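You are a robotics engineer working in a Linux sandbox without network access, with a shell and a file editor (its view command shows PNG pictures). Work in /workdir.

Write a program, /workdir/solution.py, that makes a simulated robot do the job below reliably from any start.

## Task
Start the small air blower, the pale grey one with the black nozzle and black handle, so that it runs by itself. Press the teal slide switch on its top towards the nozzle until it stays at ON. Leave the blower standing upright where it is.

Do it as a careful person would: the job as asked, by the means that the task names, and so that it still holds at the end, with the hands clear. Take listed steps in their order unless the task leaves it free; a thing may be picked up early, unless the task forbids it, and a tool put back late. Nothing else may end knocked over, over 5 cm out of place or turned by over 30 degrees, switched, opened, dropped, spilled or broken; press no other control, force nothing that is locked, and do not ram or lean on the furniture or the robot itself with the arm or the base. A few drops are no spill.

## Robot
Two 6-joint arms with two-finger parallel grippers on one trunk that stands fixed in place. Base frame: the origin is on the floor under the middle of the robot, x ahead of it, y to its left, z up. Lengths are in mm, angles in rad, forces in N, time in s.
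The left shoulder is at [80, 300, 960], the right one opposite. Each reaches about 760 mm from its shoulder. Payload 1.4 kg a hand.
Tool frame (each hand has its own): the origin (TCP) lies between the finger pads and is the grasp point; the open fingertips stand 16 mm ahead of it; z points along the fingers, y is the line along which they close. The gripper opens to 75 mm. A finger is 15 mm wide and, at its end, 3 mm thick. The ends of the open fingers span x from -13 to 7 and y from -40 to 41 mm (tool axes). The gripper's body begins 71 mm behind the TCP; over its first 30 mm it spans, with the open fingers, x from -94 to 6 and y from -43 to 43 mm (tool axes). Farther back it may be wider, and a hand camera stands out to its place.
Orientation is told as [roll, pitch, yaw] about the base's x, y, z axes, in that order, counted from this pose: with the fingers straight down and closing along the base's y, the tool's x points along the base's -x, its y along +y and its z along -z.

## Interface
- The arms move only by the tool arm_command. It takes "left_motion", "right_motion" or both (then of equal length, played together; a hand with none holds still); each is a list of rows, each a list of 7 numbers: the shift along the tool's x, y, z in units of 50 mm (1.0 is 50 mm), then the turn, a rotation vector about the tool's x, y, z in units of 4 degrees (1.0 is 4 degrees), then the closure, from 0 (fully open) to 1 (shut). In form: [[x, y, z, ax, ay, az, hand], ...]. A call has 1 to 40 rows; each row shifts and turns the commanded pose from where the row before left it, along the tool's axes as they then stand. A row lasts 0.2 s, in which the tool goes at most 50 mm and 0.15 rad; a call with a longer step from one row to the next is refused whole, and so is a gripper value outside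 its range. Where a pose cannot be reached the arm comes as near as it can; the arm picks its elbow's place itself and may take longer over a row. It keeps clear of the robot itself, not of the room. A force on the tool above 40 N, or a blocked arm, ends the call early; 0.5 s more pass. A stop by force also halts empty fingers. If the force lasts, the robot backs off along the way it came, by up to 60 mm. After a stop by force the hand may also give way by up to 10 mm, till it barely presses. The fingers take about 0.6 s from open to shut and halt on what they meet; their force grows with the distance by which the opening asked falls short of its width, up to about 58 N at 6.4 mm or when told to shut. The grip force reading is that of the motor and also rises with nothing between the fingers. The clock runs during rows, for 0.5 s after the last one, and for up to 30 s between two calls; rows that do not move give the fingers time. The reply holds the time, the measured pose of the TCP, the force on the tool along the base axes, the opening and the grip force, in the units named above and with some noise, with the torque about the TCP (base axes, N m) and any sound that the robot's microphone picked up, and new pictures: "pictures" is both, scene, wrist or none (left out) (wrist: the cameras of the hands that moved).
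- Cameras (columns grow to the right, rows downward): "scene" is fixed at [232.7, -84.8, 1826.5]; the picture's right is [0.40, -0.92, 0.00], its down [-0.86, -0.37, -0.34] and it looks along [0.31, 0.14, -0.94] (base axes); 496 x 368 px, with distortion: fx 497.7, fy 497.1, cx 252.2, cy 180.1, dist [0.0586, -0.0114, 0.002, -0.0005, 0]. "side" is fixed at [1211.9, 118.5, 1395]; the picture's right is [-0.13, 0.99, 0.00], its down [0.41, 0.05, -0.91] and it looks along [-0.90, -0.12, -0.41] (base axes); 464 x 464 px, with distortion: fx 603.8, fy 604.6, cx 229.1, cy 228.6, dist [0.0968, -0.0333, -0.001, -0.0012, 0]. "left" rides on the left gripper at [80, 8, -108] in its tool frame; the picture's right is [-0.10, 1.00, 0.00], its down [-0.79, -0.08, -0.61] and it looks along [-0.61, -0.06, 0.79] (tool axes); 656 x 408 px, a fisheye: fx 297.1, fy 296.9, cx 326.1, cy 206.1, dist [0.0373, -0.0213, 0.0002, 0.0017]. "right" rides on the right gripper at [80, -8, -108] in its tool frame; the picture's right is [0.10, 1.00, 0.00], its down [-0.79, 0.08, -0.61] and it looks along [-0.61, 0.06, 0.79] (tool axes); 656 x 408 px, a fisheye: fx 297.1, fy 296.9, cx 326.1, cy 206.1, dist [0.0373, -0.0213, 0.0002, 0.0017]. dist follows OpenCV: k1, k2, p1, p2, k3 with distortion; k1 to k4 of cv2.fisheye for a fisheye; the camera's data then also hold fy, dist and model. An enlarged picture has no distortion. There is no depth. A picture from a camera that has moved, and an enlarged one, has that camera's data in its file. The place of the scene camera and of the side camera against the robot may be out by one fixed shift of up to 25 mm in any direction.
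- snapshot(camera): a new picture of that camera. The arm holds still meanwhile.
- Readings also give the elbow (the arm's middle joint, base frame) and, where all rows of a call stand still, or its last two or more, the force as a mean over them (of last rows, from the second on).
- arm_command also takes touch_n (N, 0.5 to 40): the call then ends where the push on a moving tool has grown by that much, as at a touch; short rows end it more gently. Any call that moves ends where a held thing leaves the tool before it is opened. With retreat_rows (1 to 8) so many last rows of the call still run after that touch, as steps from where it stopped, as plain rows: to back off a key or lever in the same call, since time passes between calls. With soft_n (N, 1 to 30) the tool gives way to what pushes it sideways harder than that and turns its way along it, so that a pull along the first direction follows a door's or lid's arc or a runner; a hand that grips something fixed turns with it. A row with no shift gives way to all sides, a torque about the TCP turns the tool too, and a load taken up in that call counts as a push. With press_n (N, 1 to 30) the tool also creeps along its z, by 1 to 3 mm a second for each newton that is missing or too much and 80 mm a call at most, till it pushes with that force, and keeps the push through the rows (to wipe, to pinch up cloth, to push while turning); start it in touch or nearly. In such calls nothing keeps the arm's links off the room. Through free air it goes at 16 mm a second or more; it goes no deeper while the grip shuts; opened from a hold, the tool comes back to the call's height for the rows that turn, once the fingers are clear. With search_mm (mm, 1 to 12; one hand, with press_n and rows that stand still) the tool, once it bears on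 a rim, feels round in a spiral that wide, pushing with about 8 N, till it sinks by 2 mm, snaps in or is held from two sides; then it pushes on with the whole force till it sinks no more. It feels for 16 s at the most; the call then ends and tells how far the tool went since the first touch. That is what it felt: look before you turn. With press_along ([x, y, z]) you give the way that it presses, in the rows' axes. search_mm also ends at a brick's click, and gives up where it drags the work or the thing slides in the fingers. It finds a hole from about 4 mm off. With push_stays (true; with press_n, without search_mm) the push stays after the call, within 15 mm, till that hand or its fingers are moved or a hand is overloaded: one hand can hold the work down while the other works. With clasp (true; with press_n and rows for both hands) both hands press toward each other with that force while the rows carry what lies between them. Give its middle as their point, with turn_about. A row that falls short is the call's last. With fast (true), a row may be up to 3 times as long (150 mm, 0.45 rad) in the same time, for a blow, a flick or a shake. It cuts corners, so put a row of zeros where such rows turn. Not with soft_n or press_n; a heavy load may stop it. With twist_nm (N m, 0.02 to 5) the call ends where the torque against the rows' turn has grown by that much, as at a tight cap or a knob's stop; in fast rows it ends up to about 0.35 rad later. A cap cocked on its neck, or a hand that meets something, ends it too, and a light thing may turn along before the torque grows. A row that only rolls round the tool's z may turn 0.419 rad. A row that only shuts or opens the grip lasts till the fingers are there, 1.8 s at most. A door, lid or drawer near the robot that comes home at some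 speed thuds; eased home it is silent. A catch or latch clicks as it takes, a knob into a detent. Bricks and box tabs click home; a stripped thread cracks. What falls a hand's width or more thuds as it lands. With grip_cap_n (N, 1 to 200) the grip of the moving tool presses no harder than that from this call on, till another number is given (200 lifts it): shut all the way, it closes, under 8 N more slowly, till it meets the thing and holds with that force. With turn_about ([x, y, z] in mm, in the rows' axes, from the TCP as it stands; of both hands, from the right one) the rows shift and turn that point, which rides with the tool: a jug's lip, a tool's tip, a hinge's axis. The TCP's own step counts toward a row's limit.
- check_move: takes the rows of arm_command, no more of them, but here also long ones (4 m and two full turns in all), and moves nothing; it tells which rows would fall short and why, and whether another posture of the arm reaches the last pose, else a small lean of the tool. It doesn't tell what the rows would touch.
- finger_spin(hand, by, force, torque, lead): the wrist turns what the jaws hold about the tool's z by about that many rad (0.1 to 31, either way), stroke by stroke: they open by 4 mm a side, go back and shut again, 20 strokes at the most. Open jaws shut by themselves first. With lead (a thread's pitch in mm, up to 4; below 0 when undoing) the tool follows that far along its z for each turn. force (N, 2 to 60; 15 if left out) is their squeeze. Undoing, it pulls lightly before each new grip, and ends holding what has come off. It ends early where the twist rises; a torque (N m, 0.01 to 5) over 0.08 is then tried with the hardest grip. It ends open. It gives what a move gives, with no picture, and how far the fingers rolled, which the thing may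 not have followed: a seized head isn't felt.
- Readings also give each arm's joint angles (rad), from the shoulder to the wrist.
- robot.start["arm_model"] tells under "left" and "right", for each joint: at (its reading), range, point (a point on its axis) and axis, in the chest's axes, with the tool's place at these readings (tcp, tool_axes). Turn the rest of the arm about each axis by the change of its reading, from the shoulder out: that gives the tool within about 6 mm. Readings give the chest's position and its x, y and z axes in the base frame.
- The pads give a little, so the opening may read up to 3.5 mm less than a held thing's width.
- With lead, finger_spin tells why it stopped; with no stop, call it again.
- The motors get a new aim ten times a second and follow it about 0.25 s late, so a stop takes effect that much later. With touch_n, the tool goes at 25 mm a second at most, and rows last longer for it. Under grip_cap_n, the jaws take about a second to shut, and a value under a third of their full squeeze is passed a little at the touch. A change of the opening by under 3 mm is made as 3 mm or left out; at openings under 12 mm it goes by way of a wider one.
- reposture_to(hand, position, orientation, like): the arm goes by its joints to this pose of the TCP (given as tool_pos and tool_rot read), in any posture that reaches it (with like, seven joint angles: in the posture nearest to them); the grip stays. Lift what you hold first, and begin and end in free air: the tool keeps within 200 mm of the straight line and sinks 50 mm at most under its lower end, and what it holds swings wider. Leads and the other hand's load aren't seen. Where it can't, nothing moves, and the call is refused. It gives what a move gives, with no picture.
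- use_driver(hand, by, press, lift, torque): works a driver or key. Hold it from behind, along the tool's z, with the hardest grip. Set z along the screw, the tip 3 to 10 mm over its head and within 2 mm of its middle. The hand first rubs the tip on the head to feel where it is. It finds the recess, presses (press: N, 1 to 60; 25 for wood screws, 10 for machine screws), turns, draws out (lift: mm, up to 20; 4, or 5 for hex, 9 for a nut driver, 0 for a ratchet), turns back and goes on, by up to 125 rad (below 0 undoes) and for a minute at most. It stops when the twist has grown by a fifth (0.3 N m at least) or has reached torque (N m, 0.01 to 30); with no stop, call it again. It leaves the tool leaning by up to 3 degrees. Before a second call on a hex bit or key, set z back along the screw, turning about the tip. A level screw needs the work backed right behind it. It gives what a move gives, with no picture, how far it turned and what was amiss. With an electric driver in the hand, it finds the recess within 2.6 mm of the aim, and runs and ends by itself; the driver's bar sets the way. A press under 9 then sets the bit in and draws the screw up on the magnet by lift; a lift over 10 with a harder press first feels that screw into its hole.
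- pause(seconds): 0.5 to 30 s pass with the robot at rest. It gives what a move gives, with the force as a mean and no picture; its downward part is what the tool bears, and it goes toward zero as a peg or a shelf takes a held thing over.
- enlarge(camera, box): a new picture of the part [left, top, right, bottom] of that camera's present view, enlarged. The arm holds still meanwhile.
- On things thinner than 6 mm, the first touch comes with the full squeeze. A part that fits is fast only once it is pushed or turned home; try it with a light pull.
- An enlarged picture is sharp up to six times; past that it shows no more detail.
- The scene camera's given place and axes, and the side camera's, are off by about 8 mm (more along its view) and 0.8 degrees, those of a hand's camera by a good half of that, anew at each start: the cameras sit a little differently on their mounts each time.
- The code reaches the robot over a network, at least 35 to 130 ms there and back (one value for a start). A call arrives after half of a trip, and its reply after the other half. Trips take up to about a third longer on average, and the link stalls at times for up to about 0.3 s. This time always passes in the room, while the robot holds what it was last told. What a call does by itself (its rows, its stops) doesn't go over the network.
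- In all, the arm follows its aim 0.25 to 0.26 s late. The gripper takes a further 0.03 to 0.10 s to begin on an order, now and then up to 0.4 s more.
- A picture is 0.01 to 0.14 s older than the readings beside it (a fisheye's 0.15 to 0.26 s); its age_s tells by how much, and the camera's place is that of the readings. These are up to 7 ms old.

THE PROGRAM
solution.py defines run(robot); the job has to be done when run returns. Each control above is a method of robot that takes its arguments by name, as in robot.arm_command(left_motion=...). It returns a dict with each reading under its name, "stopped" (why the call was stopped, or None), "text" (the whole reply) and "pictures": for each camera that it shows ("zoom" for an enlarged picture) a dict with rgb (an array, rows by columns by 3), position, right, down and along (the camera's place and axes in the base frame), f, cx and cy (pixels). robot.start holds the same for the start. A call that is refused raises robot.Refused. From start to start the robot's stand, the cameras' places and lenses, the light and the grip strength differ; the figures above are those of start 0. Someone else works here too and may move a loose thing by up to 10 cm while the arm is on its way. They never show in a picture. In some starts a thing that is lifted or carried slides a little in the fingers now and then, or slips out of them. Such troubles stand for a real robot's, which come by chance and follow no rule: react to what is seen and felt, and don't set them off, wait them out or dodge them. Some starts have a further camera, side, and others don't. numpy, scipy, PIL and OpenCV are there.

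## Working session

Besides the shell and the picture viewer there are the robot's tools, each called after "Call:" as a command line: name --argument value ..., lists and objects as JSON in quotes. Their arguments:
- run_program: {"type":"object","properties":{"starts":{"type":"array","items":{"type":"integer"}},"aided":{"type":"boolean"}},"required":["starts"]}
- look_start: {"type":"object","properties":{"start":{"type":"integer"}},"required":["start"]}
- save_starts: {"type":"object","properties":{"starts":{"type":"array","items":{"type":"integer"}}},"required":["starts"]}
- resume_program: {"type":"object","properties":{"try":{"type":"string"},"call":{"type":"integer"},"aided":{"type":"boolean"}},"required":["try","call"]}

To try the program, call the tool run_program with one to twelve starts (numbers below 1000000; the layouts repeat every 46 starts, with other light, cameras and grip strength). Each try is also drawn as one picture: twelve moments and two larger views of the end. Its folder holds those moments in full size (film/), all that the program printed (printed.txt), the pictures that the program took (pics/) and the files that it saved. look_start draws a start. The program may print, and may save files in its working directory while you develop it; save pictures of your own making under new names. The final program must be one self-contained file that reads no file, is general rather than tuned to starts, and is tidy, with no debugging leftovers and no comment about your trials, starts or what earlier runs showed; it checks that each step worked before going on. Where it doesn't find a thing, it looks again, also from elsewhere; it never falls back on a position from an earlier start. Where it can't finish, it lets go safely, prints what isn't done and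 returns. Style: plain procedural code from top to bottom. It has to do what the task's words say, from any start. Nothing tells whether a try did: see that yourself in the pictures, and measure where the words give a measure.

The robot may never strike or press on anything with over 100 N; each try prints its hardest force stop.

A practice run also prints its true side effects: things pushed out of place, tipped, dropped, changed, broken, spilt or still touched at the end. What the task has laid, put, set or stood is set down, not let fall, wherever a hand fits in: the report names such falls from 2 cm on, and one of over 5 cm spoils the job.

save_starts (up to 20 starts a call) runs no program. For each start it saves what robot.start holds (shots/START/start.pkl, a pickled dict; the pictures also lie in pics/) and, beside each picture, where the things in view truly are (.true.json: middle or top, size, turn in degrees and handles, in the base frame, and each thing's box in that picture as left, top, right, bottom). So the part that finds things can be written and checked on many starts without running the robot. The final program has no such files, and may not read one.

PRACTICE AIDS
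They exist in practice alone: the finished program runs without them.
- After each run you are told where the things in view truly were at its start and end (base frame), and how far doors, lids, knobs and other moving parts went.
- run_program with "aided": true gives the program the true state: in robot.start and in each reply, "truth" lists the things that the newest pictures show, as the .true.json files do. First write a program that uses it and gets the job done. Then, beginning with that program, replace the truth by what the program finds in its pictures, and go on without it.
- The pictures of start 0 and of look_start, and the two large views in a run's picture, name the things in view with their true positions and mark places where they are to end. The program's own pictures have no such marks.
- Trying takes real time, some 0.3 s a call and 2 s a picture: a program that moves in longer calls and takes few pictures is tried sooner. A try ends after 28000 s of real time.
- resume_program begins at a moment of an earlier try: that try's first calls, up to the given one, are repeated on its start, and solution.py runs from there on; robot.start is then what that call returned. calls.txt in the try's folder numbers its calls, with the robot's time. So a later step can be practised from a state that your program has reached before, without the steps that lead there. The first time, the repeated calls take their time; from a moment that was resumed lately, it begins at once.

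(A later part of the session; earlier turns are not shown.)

View /workdir/v.png

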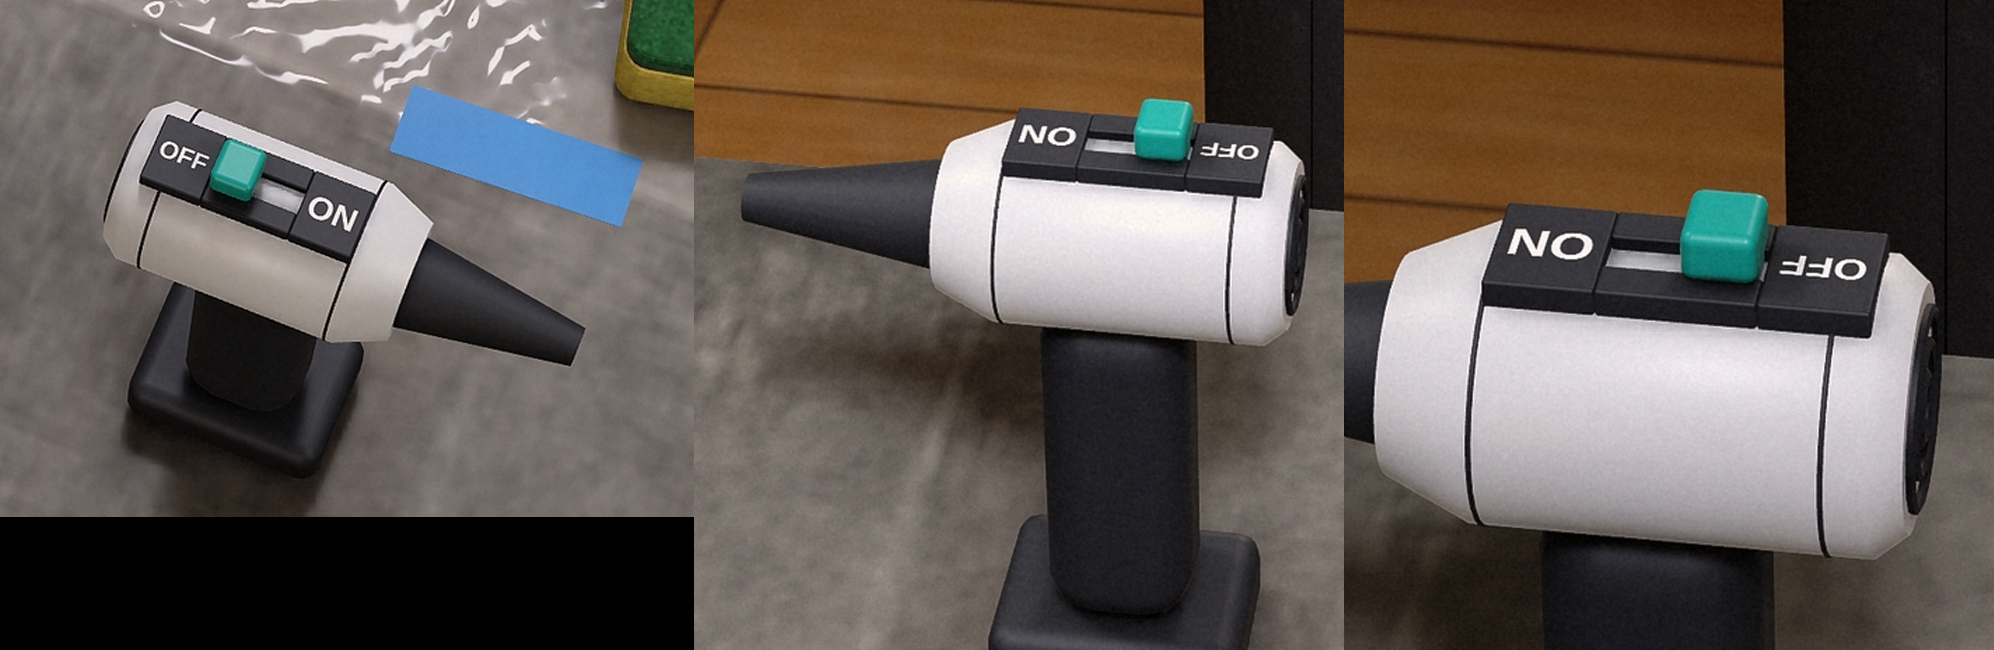

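View /workdir/runs/003_start0/film.png

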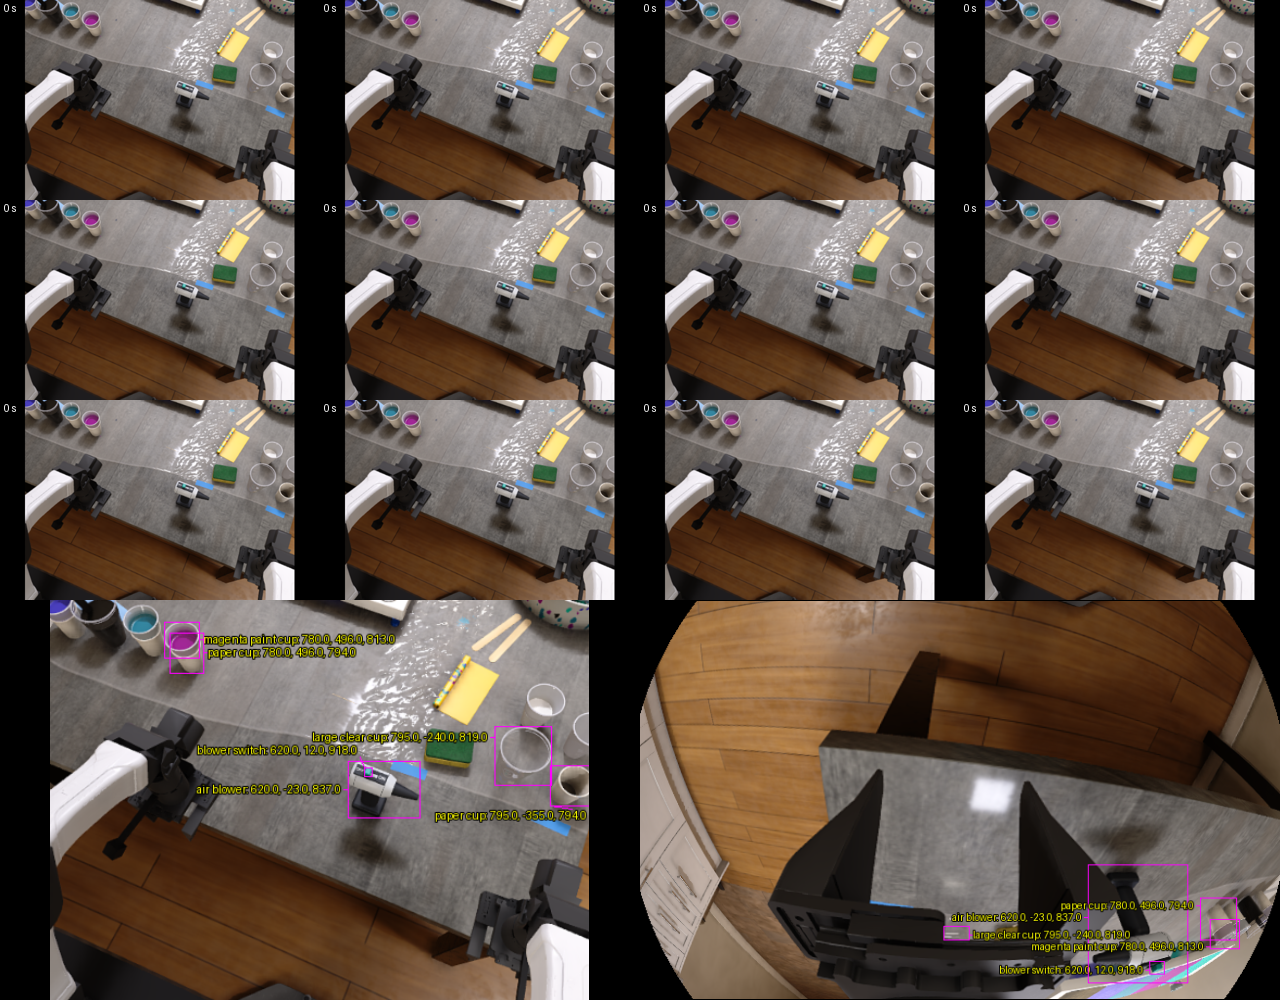

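```bash
cd /workdir; cat > kin.py <<'E'
import numpy as np, pickle
from scipy.spatial.transform import Rotation as Ro
from scipy.optimize import least_squares
D=pickle.load(open('/workdir/shots/0/start.pkl','rb'))
CH=np.array([0,0,960.])
def fk(hand,q,pts=False):
    m=D['arm_model'][hand]; R=np.eye(3); t=np.zeros(3); P=[]
    for i in range(7):
        a=np.array(m['axis'][i]); p=np.array(m['point'][i]); P.append(R@p+t+CH)
        if np.linalg.norm(a)==0: continue
        Ri=Ro.from_rotvec(a/np.linalg.norm(a)*(q[i]-m['at'][i])).as_matrix()
        t=R@(p-Ri@p)+t; R=R@Ri
    out=(R@np.array(m['tcp'])+t+CH, R@np.array(m['tool_axes']).T)
    return out+(np.array(P),) if pts else out
def pose(head,tilt,roll=0):
    return (Ro.from_euler('z',head,degrees=True)*Ro.from_euler('y',-tilt,degrees=True)).as_matrix()@np.diag([-1.,1,-1])@Ro.from_euler('z',roll,degrees=True).as_matrix()
def ik(hand,p,R):
    m=D['arm_model'][hand]; rg=np.array(m['range']); idx=[0,1,3,4,5,6]
    def f(x):
        q=np.zeros(7); q[idx]=x; a,b=fk(hand,q)
        return np.r_[a-p,200*Ro.from_matrix(b@R.T).as_rotvec()]
    r=least_squares(f,np.array(m['at'])[idx],bounds=(rg[idx,0],rg[idx,1]))
    q=np.zeros(7); q[idx]=r.x
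    return q,np.linalg.norm(r.fun)
if __name__=='__main__':
    np.set_printoptions(precision=2,suppress=True,linewidth=150)
    for x,y in [(420,0),(520,0),(620,0),(620,50),(690,120),(720,50),(720,0),(690,-70),(620,150),(620,-100)]:
        print('---',x,y)
        for tilt in (50,60,70):
            q,e=ik('right',np.array([x,y,825.]),pose(0,tilt)); print('hold',tilt,q,round(e,1))
        for head in (-45,-60,-75,-90):
          for tilt in (45,60):
            q,e=ik('left',np.array([x,y+30,930.]),pose(head,tilt)); print('push',head,tilt,q,round(e,1))
E
python3 kin.py
cat > solution.py <<'E'
import numpy as np, cv2, pickle
from scipy.spatial.transform import Rotation as Ro
R0=np.diag([-1.,1,-1])
def rd(r,h): return np.array(r[h+'_tool_pos']), Ro.from_euler('xyz',r[h+'_tool_rot']).as_matrix()@R0
def pose(head,tilt,roll=0):
    return (Ro.from_euler('z',head,degrees=True)*Ro.from_euler('y',-tilt,degrees=True)).as_matrix()@R0@Ro.from_euler('z',roll,degrees=True).as_matrix()
def rows(p0,Ra,p1,Rb,g,step=30,turn=0.1):
    w=Ro.from_matrix(Ra.T@Rb).as_rotvec()
    n=int(max(1,np.ceil(np.linalg.norm(p1-p0)/step),np.ceil(np.linalg.norm(w)/turn)))
    out=[]
    for i in range(n):
        R=Ra@Ro.from_rotvec(w*i/n).as_matrix()
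        out.append([*(R.T@(p1-p0)/n/50),*(np.degrees(w/n)/4),g])
    return [[float(v) for v in r] for r in out]
def proj(c,P):
    d=np.array(P)-c['position']; return c['cx']+c['f']*(d@c['right'])/(d@c['along']), c['cy']+c['f']*(d@c['down'])/(d@c['along'])
def run(robot):
    np.set_printoptions(precision=2,suppress=True,linewidth=150)
    s=robot.start
    cmd={h:rd(s,h) for h in ('left','right')}
    def go(h,p,R,g=0,pics='none',**k):
        p=np.array(p,float)
        r=robot.arm_command(**{h+'_motion':rows(*cmd[h],p,R,g)},pictures=pics,**k)
        cmd[h]=(p,R)
        a,b=rd(r,h)
        print(h,'t',r['t'],'err',a-p,np.degrees(Ro.from_matrix(b@R.T).as_rotvec()),'F',r[h+'_force'],r['stopped'],r[h+'_joint angles'])
        return r
    def zoom(cam,P,w):
        u,v=proj(s['pictures'][cam],P)
        H,W=s['pictures'][cam]['rgb'].shape[:2]
        robot.enlarge(camera=cam,box=[int(max(0,u-w)),int(max(0,v-w)),int(min(W,u+w)),int(min(H,v+w))])
    r=go('left',[420,200,1000],pose(0,20)); print(r['text'])
    go('left',[500,120,1000],pose(-60,55),pics='both')
    zoom('side',[470,170,1050],110); zoom('scene',[470,170,1050],90)
    go('left',[580,80,980],pose(-70,45),pics='both')
    for i in range(3):
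        go('left',cmd['left'][0],cmd['left'][1])
    for i in range(6):
        go('left',cmd['left'][0]+[0,-2,0],cmd['left'][1])
    for i in range(6):
        go('left',cmd['left'][0]+[0,0,-2],cmd['left'][1])
    go('left',cmd['left'][0],cmd['left'][1],1,pics='both')
    zoom('side',[560,100,1000],90); zoom('scene',[560,100,1000],70)
    go('right',[430,-200,900],pose(0,45))
    go('right',[500,0,850],pose(0,55),pics='both')
    zoom('side',[500,0,880],90)
    r=robot.enlarge(camera='right',box=[228,100,428,300]); print(r['text'],{k:v for k,v in r['pictures']['zoom'].items() if k!='rgb'})
E
```

```text
--- 420 0
hold 50 [ 0.86  0.55  0.    1.95 -0.03  2.19  0.64] 0.0
hold 60 [ 0.9   0.56  0.    2.09 -0.33  2.32  0.56] 0.0
hold 70 [ 0.94  0.62  0.    2.2  -0.69  2.43  0.44] 0.0
push -45 45 [ 0.61  0.21  0.    1.95  0.2   1.45 -0.12] 0.0
push -45 60 [ 0.59  0.12  0.    2.25 -0.27  1.4  -0.1 ] 0.0
push -60 45 [ 0.55  0.25  0.    1.89  0.28  1.23 -0.36] 0.0
push -60 60 [ 0.5   0.16  0.    2.18 -0.18  1.11 -0.29] 0.0
push -75 45 [ 0.5   0.31  0.    1.78  0.44  1.04 -0.63] 0.0
push -75 60 [ 0.43  0.24  0.    2.05  0.02  0.84 -0.54] 0.0
push -90 45 [ 0.47  0.42  0.    1.61  0.68  0.89 -0.95] 0.0
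push -90 60 [ 0.39  0.37  0.    1.83  0.37  0.64 -0.88] 0.0
--- 520 0
hold 50 [0.69 0.77 0.   1.59 0.05 2.08 0.49] 0.0
hold 60 [ 0.73  0.75  0.    1.76 -0.28  2.18  0.42] 0.0
hold 70 [ 0.76  0.78  0.    1.88 -0.63  2.27  0.31] 0.0
push -45 45 [ 0.48  0.53  0.    1.5   0.35  1.36 -0.22] 0.0
push -45 60 [ 0.46  0.42  0.    1.85 -0.15  1.29 -0.17] 0.0
push -60 45 [ 0.44  0.58  0.    1.41  0.47  1.15 -0.46] 0.0
push -60 60 [ 0.39  0.47  0.    1.75 -0.02  1.01 -0.37] 0.0
push -75 45 [ 0.4   0.68  0.    1.23  0.68  0.98 -0.73] 0.0
push -75 60 [ 0.34  0.57  0.    1.55  0.24  0.78 -0.63] 0.0
push -90 45 [ 0.38  0.85  0.    0.91  1.03  0.85 -1.06] 0.0
push -90 60 [ 0.31  0.75  0.    1.21  0.69  0.6  -1.  ] 0.0
--- 620 0
hold 50 [0.58 1.09 0.   0.98 0.29 2.   0.4 ] 0.0
hold 60 [ 0.6   1.01  0.    1.26 -0.09  2.08  0.33] 0.0
hold 70 [ 0.62  1.01  0.    1.43 -0.44  2.15  0.24] 0.0
push -45 45 [ 0.4   0.98  0.    0.72  0.69  1.3  -0.28] 0.0
push -45 60 [ 0.37  0.75  0.    1.3   0.08  1.21 -0.22] 0.0
push -60 45 [ 0.36  1.22  0.    0.24  1.01  1.11 -0.52] 1.3
push -60 60 [ 0.32  0.85  0.    1.12  0.27  0.96 -0.42] 0.0
push -75 45 [ 0.34  1.23  0.    0.24  1.08  0.95 -0.77] 17.3
push -75 60 [ 0.28  1.05  0.    0.7   0.66  0.74 -0.69] 0.0
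push -90 45 [ 0.32  1.24  0.    0.24  1.16  0.84 -1.02] 37.5
push -90 60 [ 0.26  1.28  0.    0.24  1.05  0.59 -0.97] 20.1
--- 620 50
hold 50 [0.65 1.32 0.   0.52 0.55 2.05 0.45] 0.0
hold 60 [0.67 1.15 0.   0.97 0.08 2.14 0.38] 0.0
hold 70 [ 0.7   1.12  0.    1.19 -0.3   2.22  0.28] 0.0
push -45 45 [ 0.31  0.87  0.    0.92  0.62  1.24 -0.35] 0.0
push -45 60 [ 0.28  0.69  0.    1.4   0.06  1.13 -0.27] 0.0
push -60 45 [ 0.27  1.02  0.    0.63  0.87  1.05 -0.6 ] 0.0
push -60 60 [ 0.23  0.79  0.    1.21  0.28  0.88 -0.49] 0.0
push -75 45 [ 0.25  1.22  0.    0.24  1.17  0.91 -0.87] 11.5
push -75 60 [ 0.19  0.99  0.    0.79  0.71  0.68 -0.8 ] 0.0
push -90 45 [ 0.24  1.22  0.    0.24  1.27  0.82 -1.14] 33.0
push -90 60 [ 0.18  1.27  0.    0.24  1.18  0.56 -1.11] 19.2
--- 690 120
hold 50 [0.66 1.52 0.   0.24 0.38 2.01 0.39] 65.0
hold 60 [0.68 1.56 0.   0.24 0.25 2.09 0.32] 47.5
hold 70 [0.7  1.61 0.   0.24 0.07 2.17 0.24] 32.9
push -45 45 [ 0.16  1.24  0.    0.24  0.92  1.15 -0.46] 14.4
push -45 60 [ 0.12  0.96  0.    0.92  0.33  1.   -0.38] 0.0
push -60 45 [ 0.13  1.25  0.    0.24  0.97  0.99 -0.69] 29.1
push -60 60 [ 0.08  1.29  0.    0.24  0.82  0.78 -0.62] 1.9
push -75 45 [ 0.11  1.25  0.    0.24  1.05  0.87 -0.93] 48.2
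push -75 60 [ 0.06  1.3   0.    0.24  0.9   0.62 -0.84] 28.4
push -90 45 [ 0.11  1.26  0.    0.24  1.14  0.79 -1.19] 70.6
push -90 60 [ 0.05  1.31  0.    0.24  1.01  0.53 -1.08] 59.3
--- 720 50
hold 50 [0.55 1.52 0.   0.24 0.4  1.95 0.32] 52.9
hold 60 [0.57 1.55 0.   0.24 0.27 2.02 0.27] 33.9
hold 70 [0.59 1.6  0.   0.24 0.09 2.09 0.21] 17.6
push -45 45 [ 0.26  1.28  0.    0.24  0.74  1.22 -0.35] 40.1
push -45 60 [ 0.23  1.32  0.    0.24  0.58  1.1  -0.29] 6.0
push -60 45 [ 0.23  1.29  0.    0.24  0.78  1.06 -0.55] 52.5
push -60 60 [ 0.19  1.33  0.    0.24  0.61  0.88 -0.46] 23.4
push -75 45 [ 0.22  1.29  0.    0.24  0.84  0.92 -0.77] 69.4
push -75 60 [ 0.17  1.34  0.    0.24  0.66  0.7  -0.65] 46.5
push -90 45 [ 0.2   1.29  0.    0.24  0.92  0.82 -1.01] 89.9
push -90 60 [ 0.15  1.35  0.    0.24  0.73  0.57 -0.84] 74.0
--- 720 0
hold 50 [0.49 1.5  0.   0.24 0.47 1.92 0.3 ] 34.3
hold 60 [0.51 1.53 0.   0.24 0.33 1.99 0.26] 13.9
hold 70 [ 0.52  1.45  0.    0.52 -0.    2.06  0.2 ] 0.0
push -45 45 [ 0.34  1.3   0.    0.24  0.68  1.28 -0.29] 48.9
push -45 60 [ 0.31  1.34  0.    0.24  0.52  1.18 -0.23] 14.3
push -60 45 [ 0.31  1.3   0.    0.24  0.71  1.1  -0.48] 59.8
push -60 60 [ 0.27  1.35  0.    0.24  0.53  0.95 -0.39] 29.7
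push -75 45 [ 0.29  1.31  0.    0.24  0.76  0.96 -0.69] 75.3
push -75 60 [ 0.24  1.36  0.    0.24  0.57  0.76 -0.56] 50.8
push -90 45 [ 0.28  1.31  0.    0.24  0.83  0.85 -0.92] 94.6
push -90 60 [ 0.23  1.36  0.    0.24  0.63  0.61 -0.74] 76.7
--- 690 -70
hold 50 [0.41 1.28 0.   0.62 0.42 1.88 0.27] 0.0
hold 60 [ 0.43  1.13  0.    1.04 -0.03  1.94  0.22] 0.0
hold 70 [ 0.44  1.1   0.    1.25 -0.4   1.98  0.16] 0.0
push -45 45 [ 0.46  1.3   0.    0.24  0.66  1.35 -0.21] 47.8
push -45 60 [ 0.44  1.34  0.    0.24  0.5   1.28 -0.17] 11.9
push -60 45 [ 0.43  1.3   0.    0.24  0.69  1.17 -0.4 ] 56.6
push -60 60 [ 0.39  1.34  0.    0.24  0.52  1.04 -0.33] 24.5
push -75 45 [ 0.4   1.31  0.    0.24  0.73  1.02 -0.6 ] 70.2
push -75 60 [ 0.36  1.36  0.    0.24  0.54  0.84 -0.49] 43.4
push -90 45 [ 0.39  1.31  0.    0.24  0.79  0.89 -0.82] 88.0
push -90 60 [ 0.34  1.36  0.    0.24  0.59  0.67 -0.66] 67.3
--- 620 150
hold 50 [0.77 1.5  0.   0.24 0.52 2.1  0.49] 42.4
hold 60 [0.79 1.53 0.   0.24 0.38 2.21 0.42] 25.0
hold 70 [0.82 1.58 0.   0.24 0.2  2.31 0.33] 9.9
push -45 45 [ 0.12  0.77  0.    1.08  0.62  1.12 -0.51] 0.0
push -45 60 [ 0.07  0.63  0.    1.49  0.1   0.97 -0.41] 0.0
push -60 45 [ 0.09  0.93  0.    0.79  0.91  0.95 -0.79] 0.0
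push -60 60 [ 0.03  0.76  0.    1.24  0.41  0.74 -0.68] 0.0
push -75 45 [ 0.07  1.2   0.    0.24  1.34  0.84 -1.09] 8.8
push -75 60 [ 0.    1.03  0.    0.69  1.    0.58 -1.07] 0.0
push -90 45 [ 0.06  1.21  0.    0.24  1.45  0.79 -1.37] 32.2
push -90 60 [ 0.    1.26  0.    0.24  1.42  0.52 -1.39] 26.3
--- 620 -100
hold 50 [0.41 0.87 0.   1.4  0.03 1.88 0.27] 0.0
hold 60 [ 0.43  0.84  0.    1.61 -0.31  1.94  0.22] 0.0
hold 70 [ 0.45  0.86  0.    1.75 -0.66  1.99  0.16] 0.0
push -45 45 [ 0.55  1.26  0.    0.24  0.8   1.41 -0.16] 17.4
push -45 60 [ 0.54  0.97  0.    0.93  0.21  1.36 -0.12] 0.0
push -60 45 [ 0.52  1.26  0.    0.24  0.83  1.22 -0.36] 24.9
push -60 60 [ 0.49  1.07  0.    0.72  0.38  1.09 -0.3 ] 0.0
push -75 45 [ 0.49  1.27  0.    0.24  0.87  1.05 -0.58] 37.6
push -75 60 [ 0.45  1.31  0.    0.24  0.71  0.86 -0.51] 8.2
push -90 45 [ 0.47  1.27  0.    0.24  0.93  0.91 -0.81] 54.9
push -90 60 [ 0.42  1.32  0.    0.24  0.77  0.69 -0.71] 32.1
```

Call:
run_program --starts '[0]' --aided true

```text
start 0: the program ran to its end; ended at 24 s after 27 calls; force stops 0; side effects: none; picture: runs/004_start0/film.png
truly, at the start (base frame, mm): blower switch middle [620.0, 12.0, 918.0], slid to 0.0 (shut 0.0, open 12.0); air blower middle [620.0, -23.0, 837.0], turned -90.0 degrees; large clear cup middle [795.0, -240.0, 819.0], turned -90.0 degrees; paper cup middle [795.0, -355.0, 794.0], turned -90.0 degrees; magenta paint cup middle [780.0, 496.0, 813.0], turned -90.0 degrees; paper cup middle [780.0, 496.0, 794.0], turned -90.0 degrees
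truly, at the end (base frame, mm): blower switch middle [620.0, 12.0, 918.0], slid to 0.0 (shut 0.0, open 12.0); air blower middle [620.0, -23.0, 837.0], turned -90.0 degrees; sponge middle [795.0, -110.0, 776.0]; toothpick middle [829.0, 141.0, 761.0], turned -94.0 degrees; large clear cup middle [795.0, -240.0, 819.0], turned -90.0 degrees; swipe spreader middle [951.0, -99.0, 768.0], turned -10.0 degrees
truly, parts that move: blower switch slides from 0 (shut) to 12 (open) mm: 0 at the start, 0 to 0 on the way, 0 at the end
r [-0.3 -0.2  2.8] [-0.33 -0.21  0.3 ] F [-7.9, 1.7, -2.4] None [0.276, 0.915, 0.0, 0.602, 1.087, 0.958, -0.768]
left t 7.8 err [-0.3 -0.2  2.8] [-0.33 -0.21  0.3 ] F [-7.2, 2.3, -2.3] None [0.276, 0.915, 0.0, 0.6, 1.087, 0.958, -0.768]
left t 8.6 err [-0.3 -0.2  2.8] [-0.33 -0.21  0.3 ] F [-8.4, 1.8, -2.6] None [0.276, 0.915, 0.0, 0.6, 1.087, 0.958, -0.768]
left t 9.3 err [0.2 0.5 4.2] [-0.39 -0.36  0.13] F [-9.9, 2.8, -3.6] None [0.278, 0.922, 0.0, 0.583, 1.094, 0.958, -0.768]
left t 10.2 err [-0.1  0.2  3.3] [-0.31 -0.41 -0.02] F [-13.7, 2.6, -4.4] None [0.283, 0.925, 0.0, 0.581, 1.094, 0.96, -0.768]
left t 11.0 err [-0.1  1.2  3.5] [-0.3  -0.45 -0.15] F [-8.0, 2.4, -2.6] None [0.284, 0.927, 0.0, 0.578, 1.094, 0.962, -0.768]
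left t 11.7 err [0.5 1.9 4.4] [-0.3  -0.62 -0.1 ] F [-7.8, 1.3, -3.2] None [0.286, 0.935, 0.0, 0.557, 1.103, 0.963, -0.766]
left t 12.5 err [0.8 1.3 4.8] [-0.19 -0.58 -0.22] F [-8.1, 2.3, -2.2] None [0.291, 0.942, 0.0, 0.543, 1.108, 0.965, -0.763]
left t 13.3 err [0.3 2.1 3.9] [-0.27 -0.53 -0.18] F [-11.4, 3.3, -2.6] None [0.293, 0.948, 0.0, 0.534, 1.11, 0.967, -0.759]
left t 14.0 err [0.5 1.9 3.4] [-0.15 -0.36 -0.13] F [3.4, 0.2, 1.6] None [0.293, 0.948, 0.0, 0.546, 1.103, 0.967, -0.759]
left t 14.9 err [-0.2  1.7 -1. ] [ 0.01  0.22 -0.1 ] F [-3.7, 1.7, -1.0] None [0.295, 0.948, 0.0, 0.567, 1.093, 0.967, -0.757]
left t 15.7 err [ 0.4  1.4 -1.1] [-0.02  0.29 -0.18] F [10.3, -1.5, 2.9] None [0.295, 0.948, 0.0, 0.576, 1.084, 0.967, -0.757]
left t 16.4 err [-0.3  1.7 -7.3] [ 0.26  1.01 -0.17] F [6.5, -1.3, 0.9] None [0.295, 0.948, 0.0, 0.606, 1.066, 0.967, -0.757]
left t 17.2 err [ 0.6  1.  -6.4] [ 0.17  0.76 -0.15] F [8.3, -1.0, 2.7] None [0.295, 0.946, 0.0, 0.614, 1.056, 0.967, -0.757]
left t 17.9 err [ 1.3  1.1 -6.1] [ 0.17  0.76 -0.15] F [7.8, -0.9, 1.9] None [0.295, 0.946, 0.0, 0.621, 1.049, 0.967, -0.757]
left t 19.1 err [ 0.9  1.3 -7.6] [ 0.18  0.89 -0.15] F [0.3, -0.1, -0.7] None [0.295, 0.946, 0.0, 0.628, 1.044, 0.967, -0.757]
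right t 21.5 err [ 0.8 -0.8 -1.5] [-0.12  0.6   0.11] F [5.0, 0.8, -0.8] None [0.335, 0.044, 0.0, 2.269, 0.082, 1.805, 0.241]
right t 23.7 err [ 0.  -1.   3.8] [ 0.3  -0.    0.14] F [-5.0, -4.9, 0.0] None [0.737, 0.639, 0.0, 1.742, -0.056, 2.149, 0.48]
3.04 times; it has an f, cx and cy of its own {'position': array([366.2,  -8.8, 850. ]), 'right': array([-0.06,  1.  , -0.07]), 'down': array([-0.05,  0.07,  1.  ]), 'along': array([1.  , 0.06, 0.05]), 'f': 903.0, 'cx': 321.0, 'cy': 349.2, 'age_s': 0.197}
```

```bash
cd /workdir; cat runs/004_start0/printed.txt | head -40; cat > mont.py <<'E'
import cv2,glob,numpy as np,sys,os
def mont(fs,out='v.png',cols=3,W=656,H=464):
    ims=[]
    for f in fs:
        im=cv2.imread(f) if isinstance(f,str) else f
        s=min(W/im.shape[1],H/im.shape[0]); im=cv2.resize(im,None,fx=s,fy=s,interpolation=cv2.INTER_CUBIC if s>1 else cv2.INTER_AREA)[:H,:W]
        im=np.pad(im,((0,H-im.shape[0]),(0,W-im.shape[1]),(0,0)))
        if isinstance(f,str): cv2.putText(im,'/'.join(f.split('/')[-3::2]),(4,14),0,0.5,(0,255,255),1)
        ims.append(im)
    while len(ims)%cols: ims.append(np.zeros_like(ims[0]))
    cv2.imwrite(out,np.vstack([np.hstack(ims[i:i+cols]) for i in range(0,len(ims),cols)]))
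if __name__=='__main__':
    mont(sys.argv[2:],cols=int(sys.argv[1]))
E
ls runs/004_start0/pics/*.png; python3 mont.py 3 $(ls runs/004_start0/pics/*.png | grep -v 000_ | grep -E 'zoom|left|right')
```

```text
left t 1.8 err [ 0.1  0.  -5.2] [ 0.22  0.81 -0.21] F [6.0, -1.4, 1.5] None [0.281, 0.255, 0.0, 1.473, 1.093, 1.663, 0.262]
t: 1.8
left_tool_pos: [420.1, 200.0, 994.8]
left_tool_rot: [0.004, -0.335, -0.005]
left_force: [6.0, -1.4, 1.5]
left_ft_torque: [-0.05, 0.04, 0.0]
left_opening: 75.0
left_grasp_force: 0.0
left_joint angles: [0.281, 0.255, 0.0, 1.473, 1.093, 1.663, 0.262]
left_elbow: [143.1, 275.9, 1216.2]
right_tool_pos: [397.3, -299.7, 885.4]
right_tool_rot: [-0.007, -0.004, 0.009]
right_force: [-0.8, 0.1, 0.6]
right_ft_torque: [0.04, 0.01, 0.03]
right_opening: 75.0
right_grasp_force: 0.1
right_joint angles: [0.003, 0.464, 0.0, 1.628, 1.045, 1.578, -0.005]
right_elbow: [197.9, -299.0, 1196.0]
left joints allow a turn about the tool's z of: [2.443, -1.745]
chest position: [0.0, 0.2, 959.9]
chest axes: [[1.0, 0.0, 0.0], [0.0, 1.0, 0.0], [0.0, 0.0, 1.0]]
left t 4.8 err [-3.9 -1.  -1.7] [0.21 0.66 0.04] F [-8.4, 1.1, -2.8] None [0.22, 0.269, 0.0, 1.66, 0.456, 0.927, -0.557]
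left t 6.3 err [-1.   0.3  2. ] [-0.51  0.11  0.33] F [-14.3, 4.6, -5.0] None [0.274, 0.911, 0.0, 0.614, 1.082, 0.955, -0.766]
left t 7.1 err [-0.3 -0.2  2.8] [-0.33 -0.21  0.3 ] F [-7.9, 1.7, -2.4] None [0.276, 0.915, 0.0, 0.602, 1.087, 0.958, -0.768]
left t 7.8 err [-0.3 -0.2  2.8] [-0.33 -0.21  0.3 ] F [-7.2, 2.3, -2.3] None [0.276, 0.915, 0.0, 0.6, 1.087, 0.958, -0.768]
left t 8.6 err [-0.3 -0.2  2.8] [-0.33 -0.21  0.3 ] F [-8.4, 1.8, -2.6] None [0.276, 0.915, 0.0, 0.6, 1.087, 0.958, -0.768]
left t 9.3 err [0.2 0.5 4.2] [-0.39 -0.36  0.13] F [-9.9, 2.8, -3.6] None [0.278, 0.922, 0.0, 0.583, 1.094, 0.958, -0.768]
left t 10.2 err [-0.1  0.2  3.3] [-0.31 -0.41 -0.02] F [-13.7, 2.6, -4.4] None [0.283, 0.925, 0.0, 0.581, 1.094, 0.96, -0.768]
left t 11.0 err [-0.1  1.2  3.5] [-0.3  -0.45 -0.15] F [-8.0, 2.4, -2.6] None [0.284, 0.927, 0.0, 0.578, 1.094, 0.962, -0.768]
left t 11.7 err [0.5 1.9 4.4] [-0.3  -0.62 -0.1 ] F [-7.8, 1.3, -3.2] None [0.286, 0.935, 0.0, 0.557, 1.103, 0.963, -0.766]
left t 12.5 err [0.8 1.3 4.8] [-0.19 -0.58 -0.22] F [-8.1, 2.3, -2.2] None [0.291, 0.942, 0.0, 0.543, 1.108, 0.965, -0.763]
left t 13.3 err [0.3 2.1 3.9] [-0.27 -0.53 -0.18] F [-11.4, 3.3, -2.6] None [0.293, 0.948, 0.0, 0.534, 1.11, 0.967, -0.759]
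left t 14.0 err [0.5 1.9 3.4] [-0.15 -0.36 -0.13] F [3.4, 0.2, 1.6] None [0.293, 0.948, 0.0, 0.546, 1.103, 0.967, -0.759]
left t 14.9 err [-0.2  1.7 -1. ] [ 0.01  0.22 -0.1 ] F [-3.7, 1.7, -1.0] None [0.295, 0.948, 0.0, 0.567, 1.093, 0.967, -0.757]
left t 15.7 err [ 0.4  1.4 -1.1] [-0.02  0.29 -0.18] F [10.3, -1.5, 2.9] None [0.295, 0.948, 0.0, 0.576, 1.084, 0.967, -0.757]
left t 16.4 err [-0.3  1.7 -7.3] [ 0.26  1.01 -0.17] F [6.5, -1.3, 0.9] None [0.295, 0.948, 0.0, 0.606, 1.066, 0.967, -0.757]
left t 17.2 err [ 0.6  1.  -6.4] [ 0.17  0.76 -0.15] F [8.3, -1.0, 2.7] None [0.295, 0.946, 0.0, 0.614, 1.056, 0.967, -0.757]
left t 17.9 err [ 1.3  1.1 -6.1] [ 0.17  0.76 -0.15] F [7.8, -0.9, 1.9] None [0.295, 0.946, 0.0, 0.621, 1.049, 0.967, -0.757]
left t 19.1 err [ 0.9  1.3 -7.6] [ 0.18  0.89 -0.15] F [0.3, -0.1, -0.7] None [0.295, 0.946, 0.0, 0.628, 1.044, 0.967, -0.757]
right t 21.5 err [ 0.8 -0.8 -1.5] [-0.12  0.6   0.11] F [5.0, 0.8, -0.8] None [0.335, 0.044, 0.0, 2.269, 0.082, 1.805, 0.241]
runs/004_start0/pics/000_left.png
runs/004_start0/pics/000_right.png
runs/004_start0/pics/000_scene.png
runs/004_start0/pics/000_side.png
runs/004_start0/pics/002_left.png
runs/004_start0/pics/002_scene.png
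runs/004_start0/pics/003_zoom.png
runs/004_start0/pics/004_zoom.png
runs/004_start0/pics/005_left.png
runs/004_start0/pics/005_scene.png
runs/004_start0/pics/023_left.png
runs/004_start0/pics/023_scene.png
runs/004_start0/pics/024_zoom.png
runs/004_start0/pics/025_zoom.png
runs/004_start0/pics/027_right.png
runs/004_start0/pics/027_scene.png
runs/004_start0/pics/028_zoom.png
runs/004_start0/pics/029_zoom.png
```

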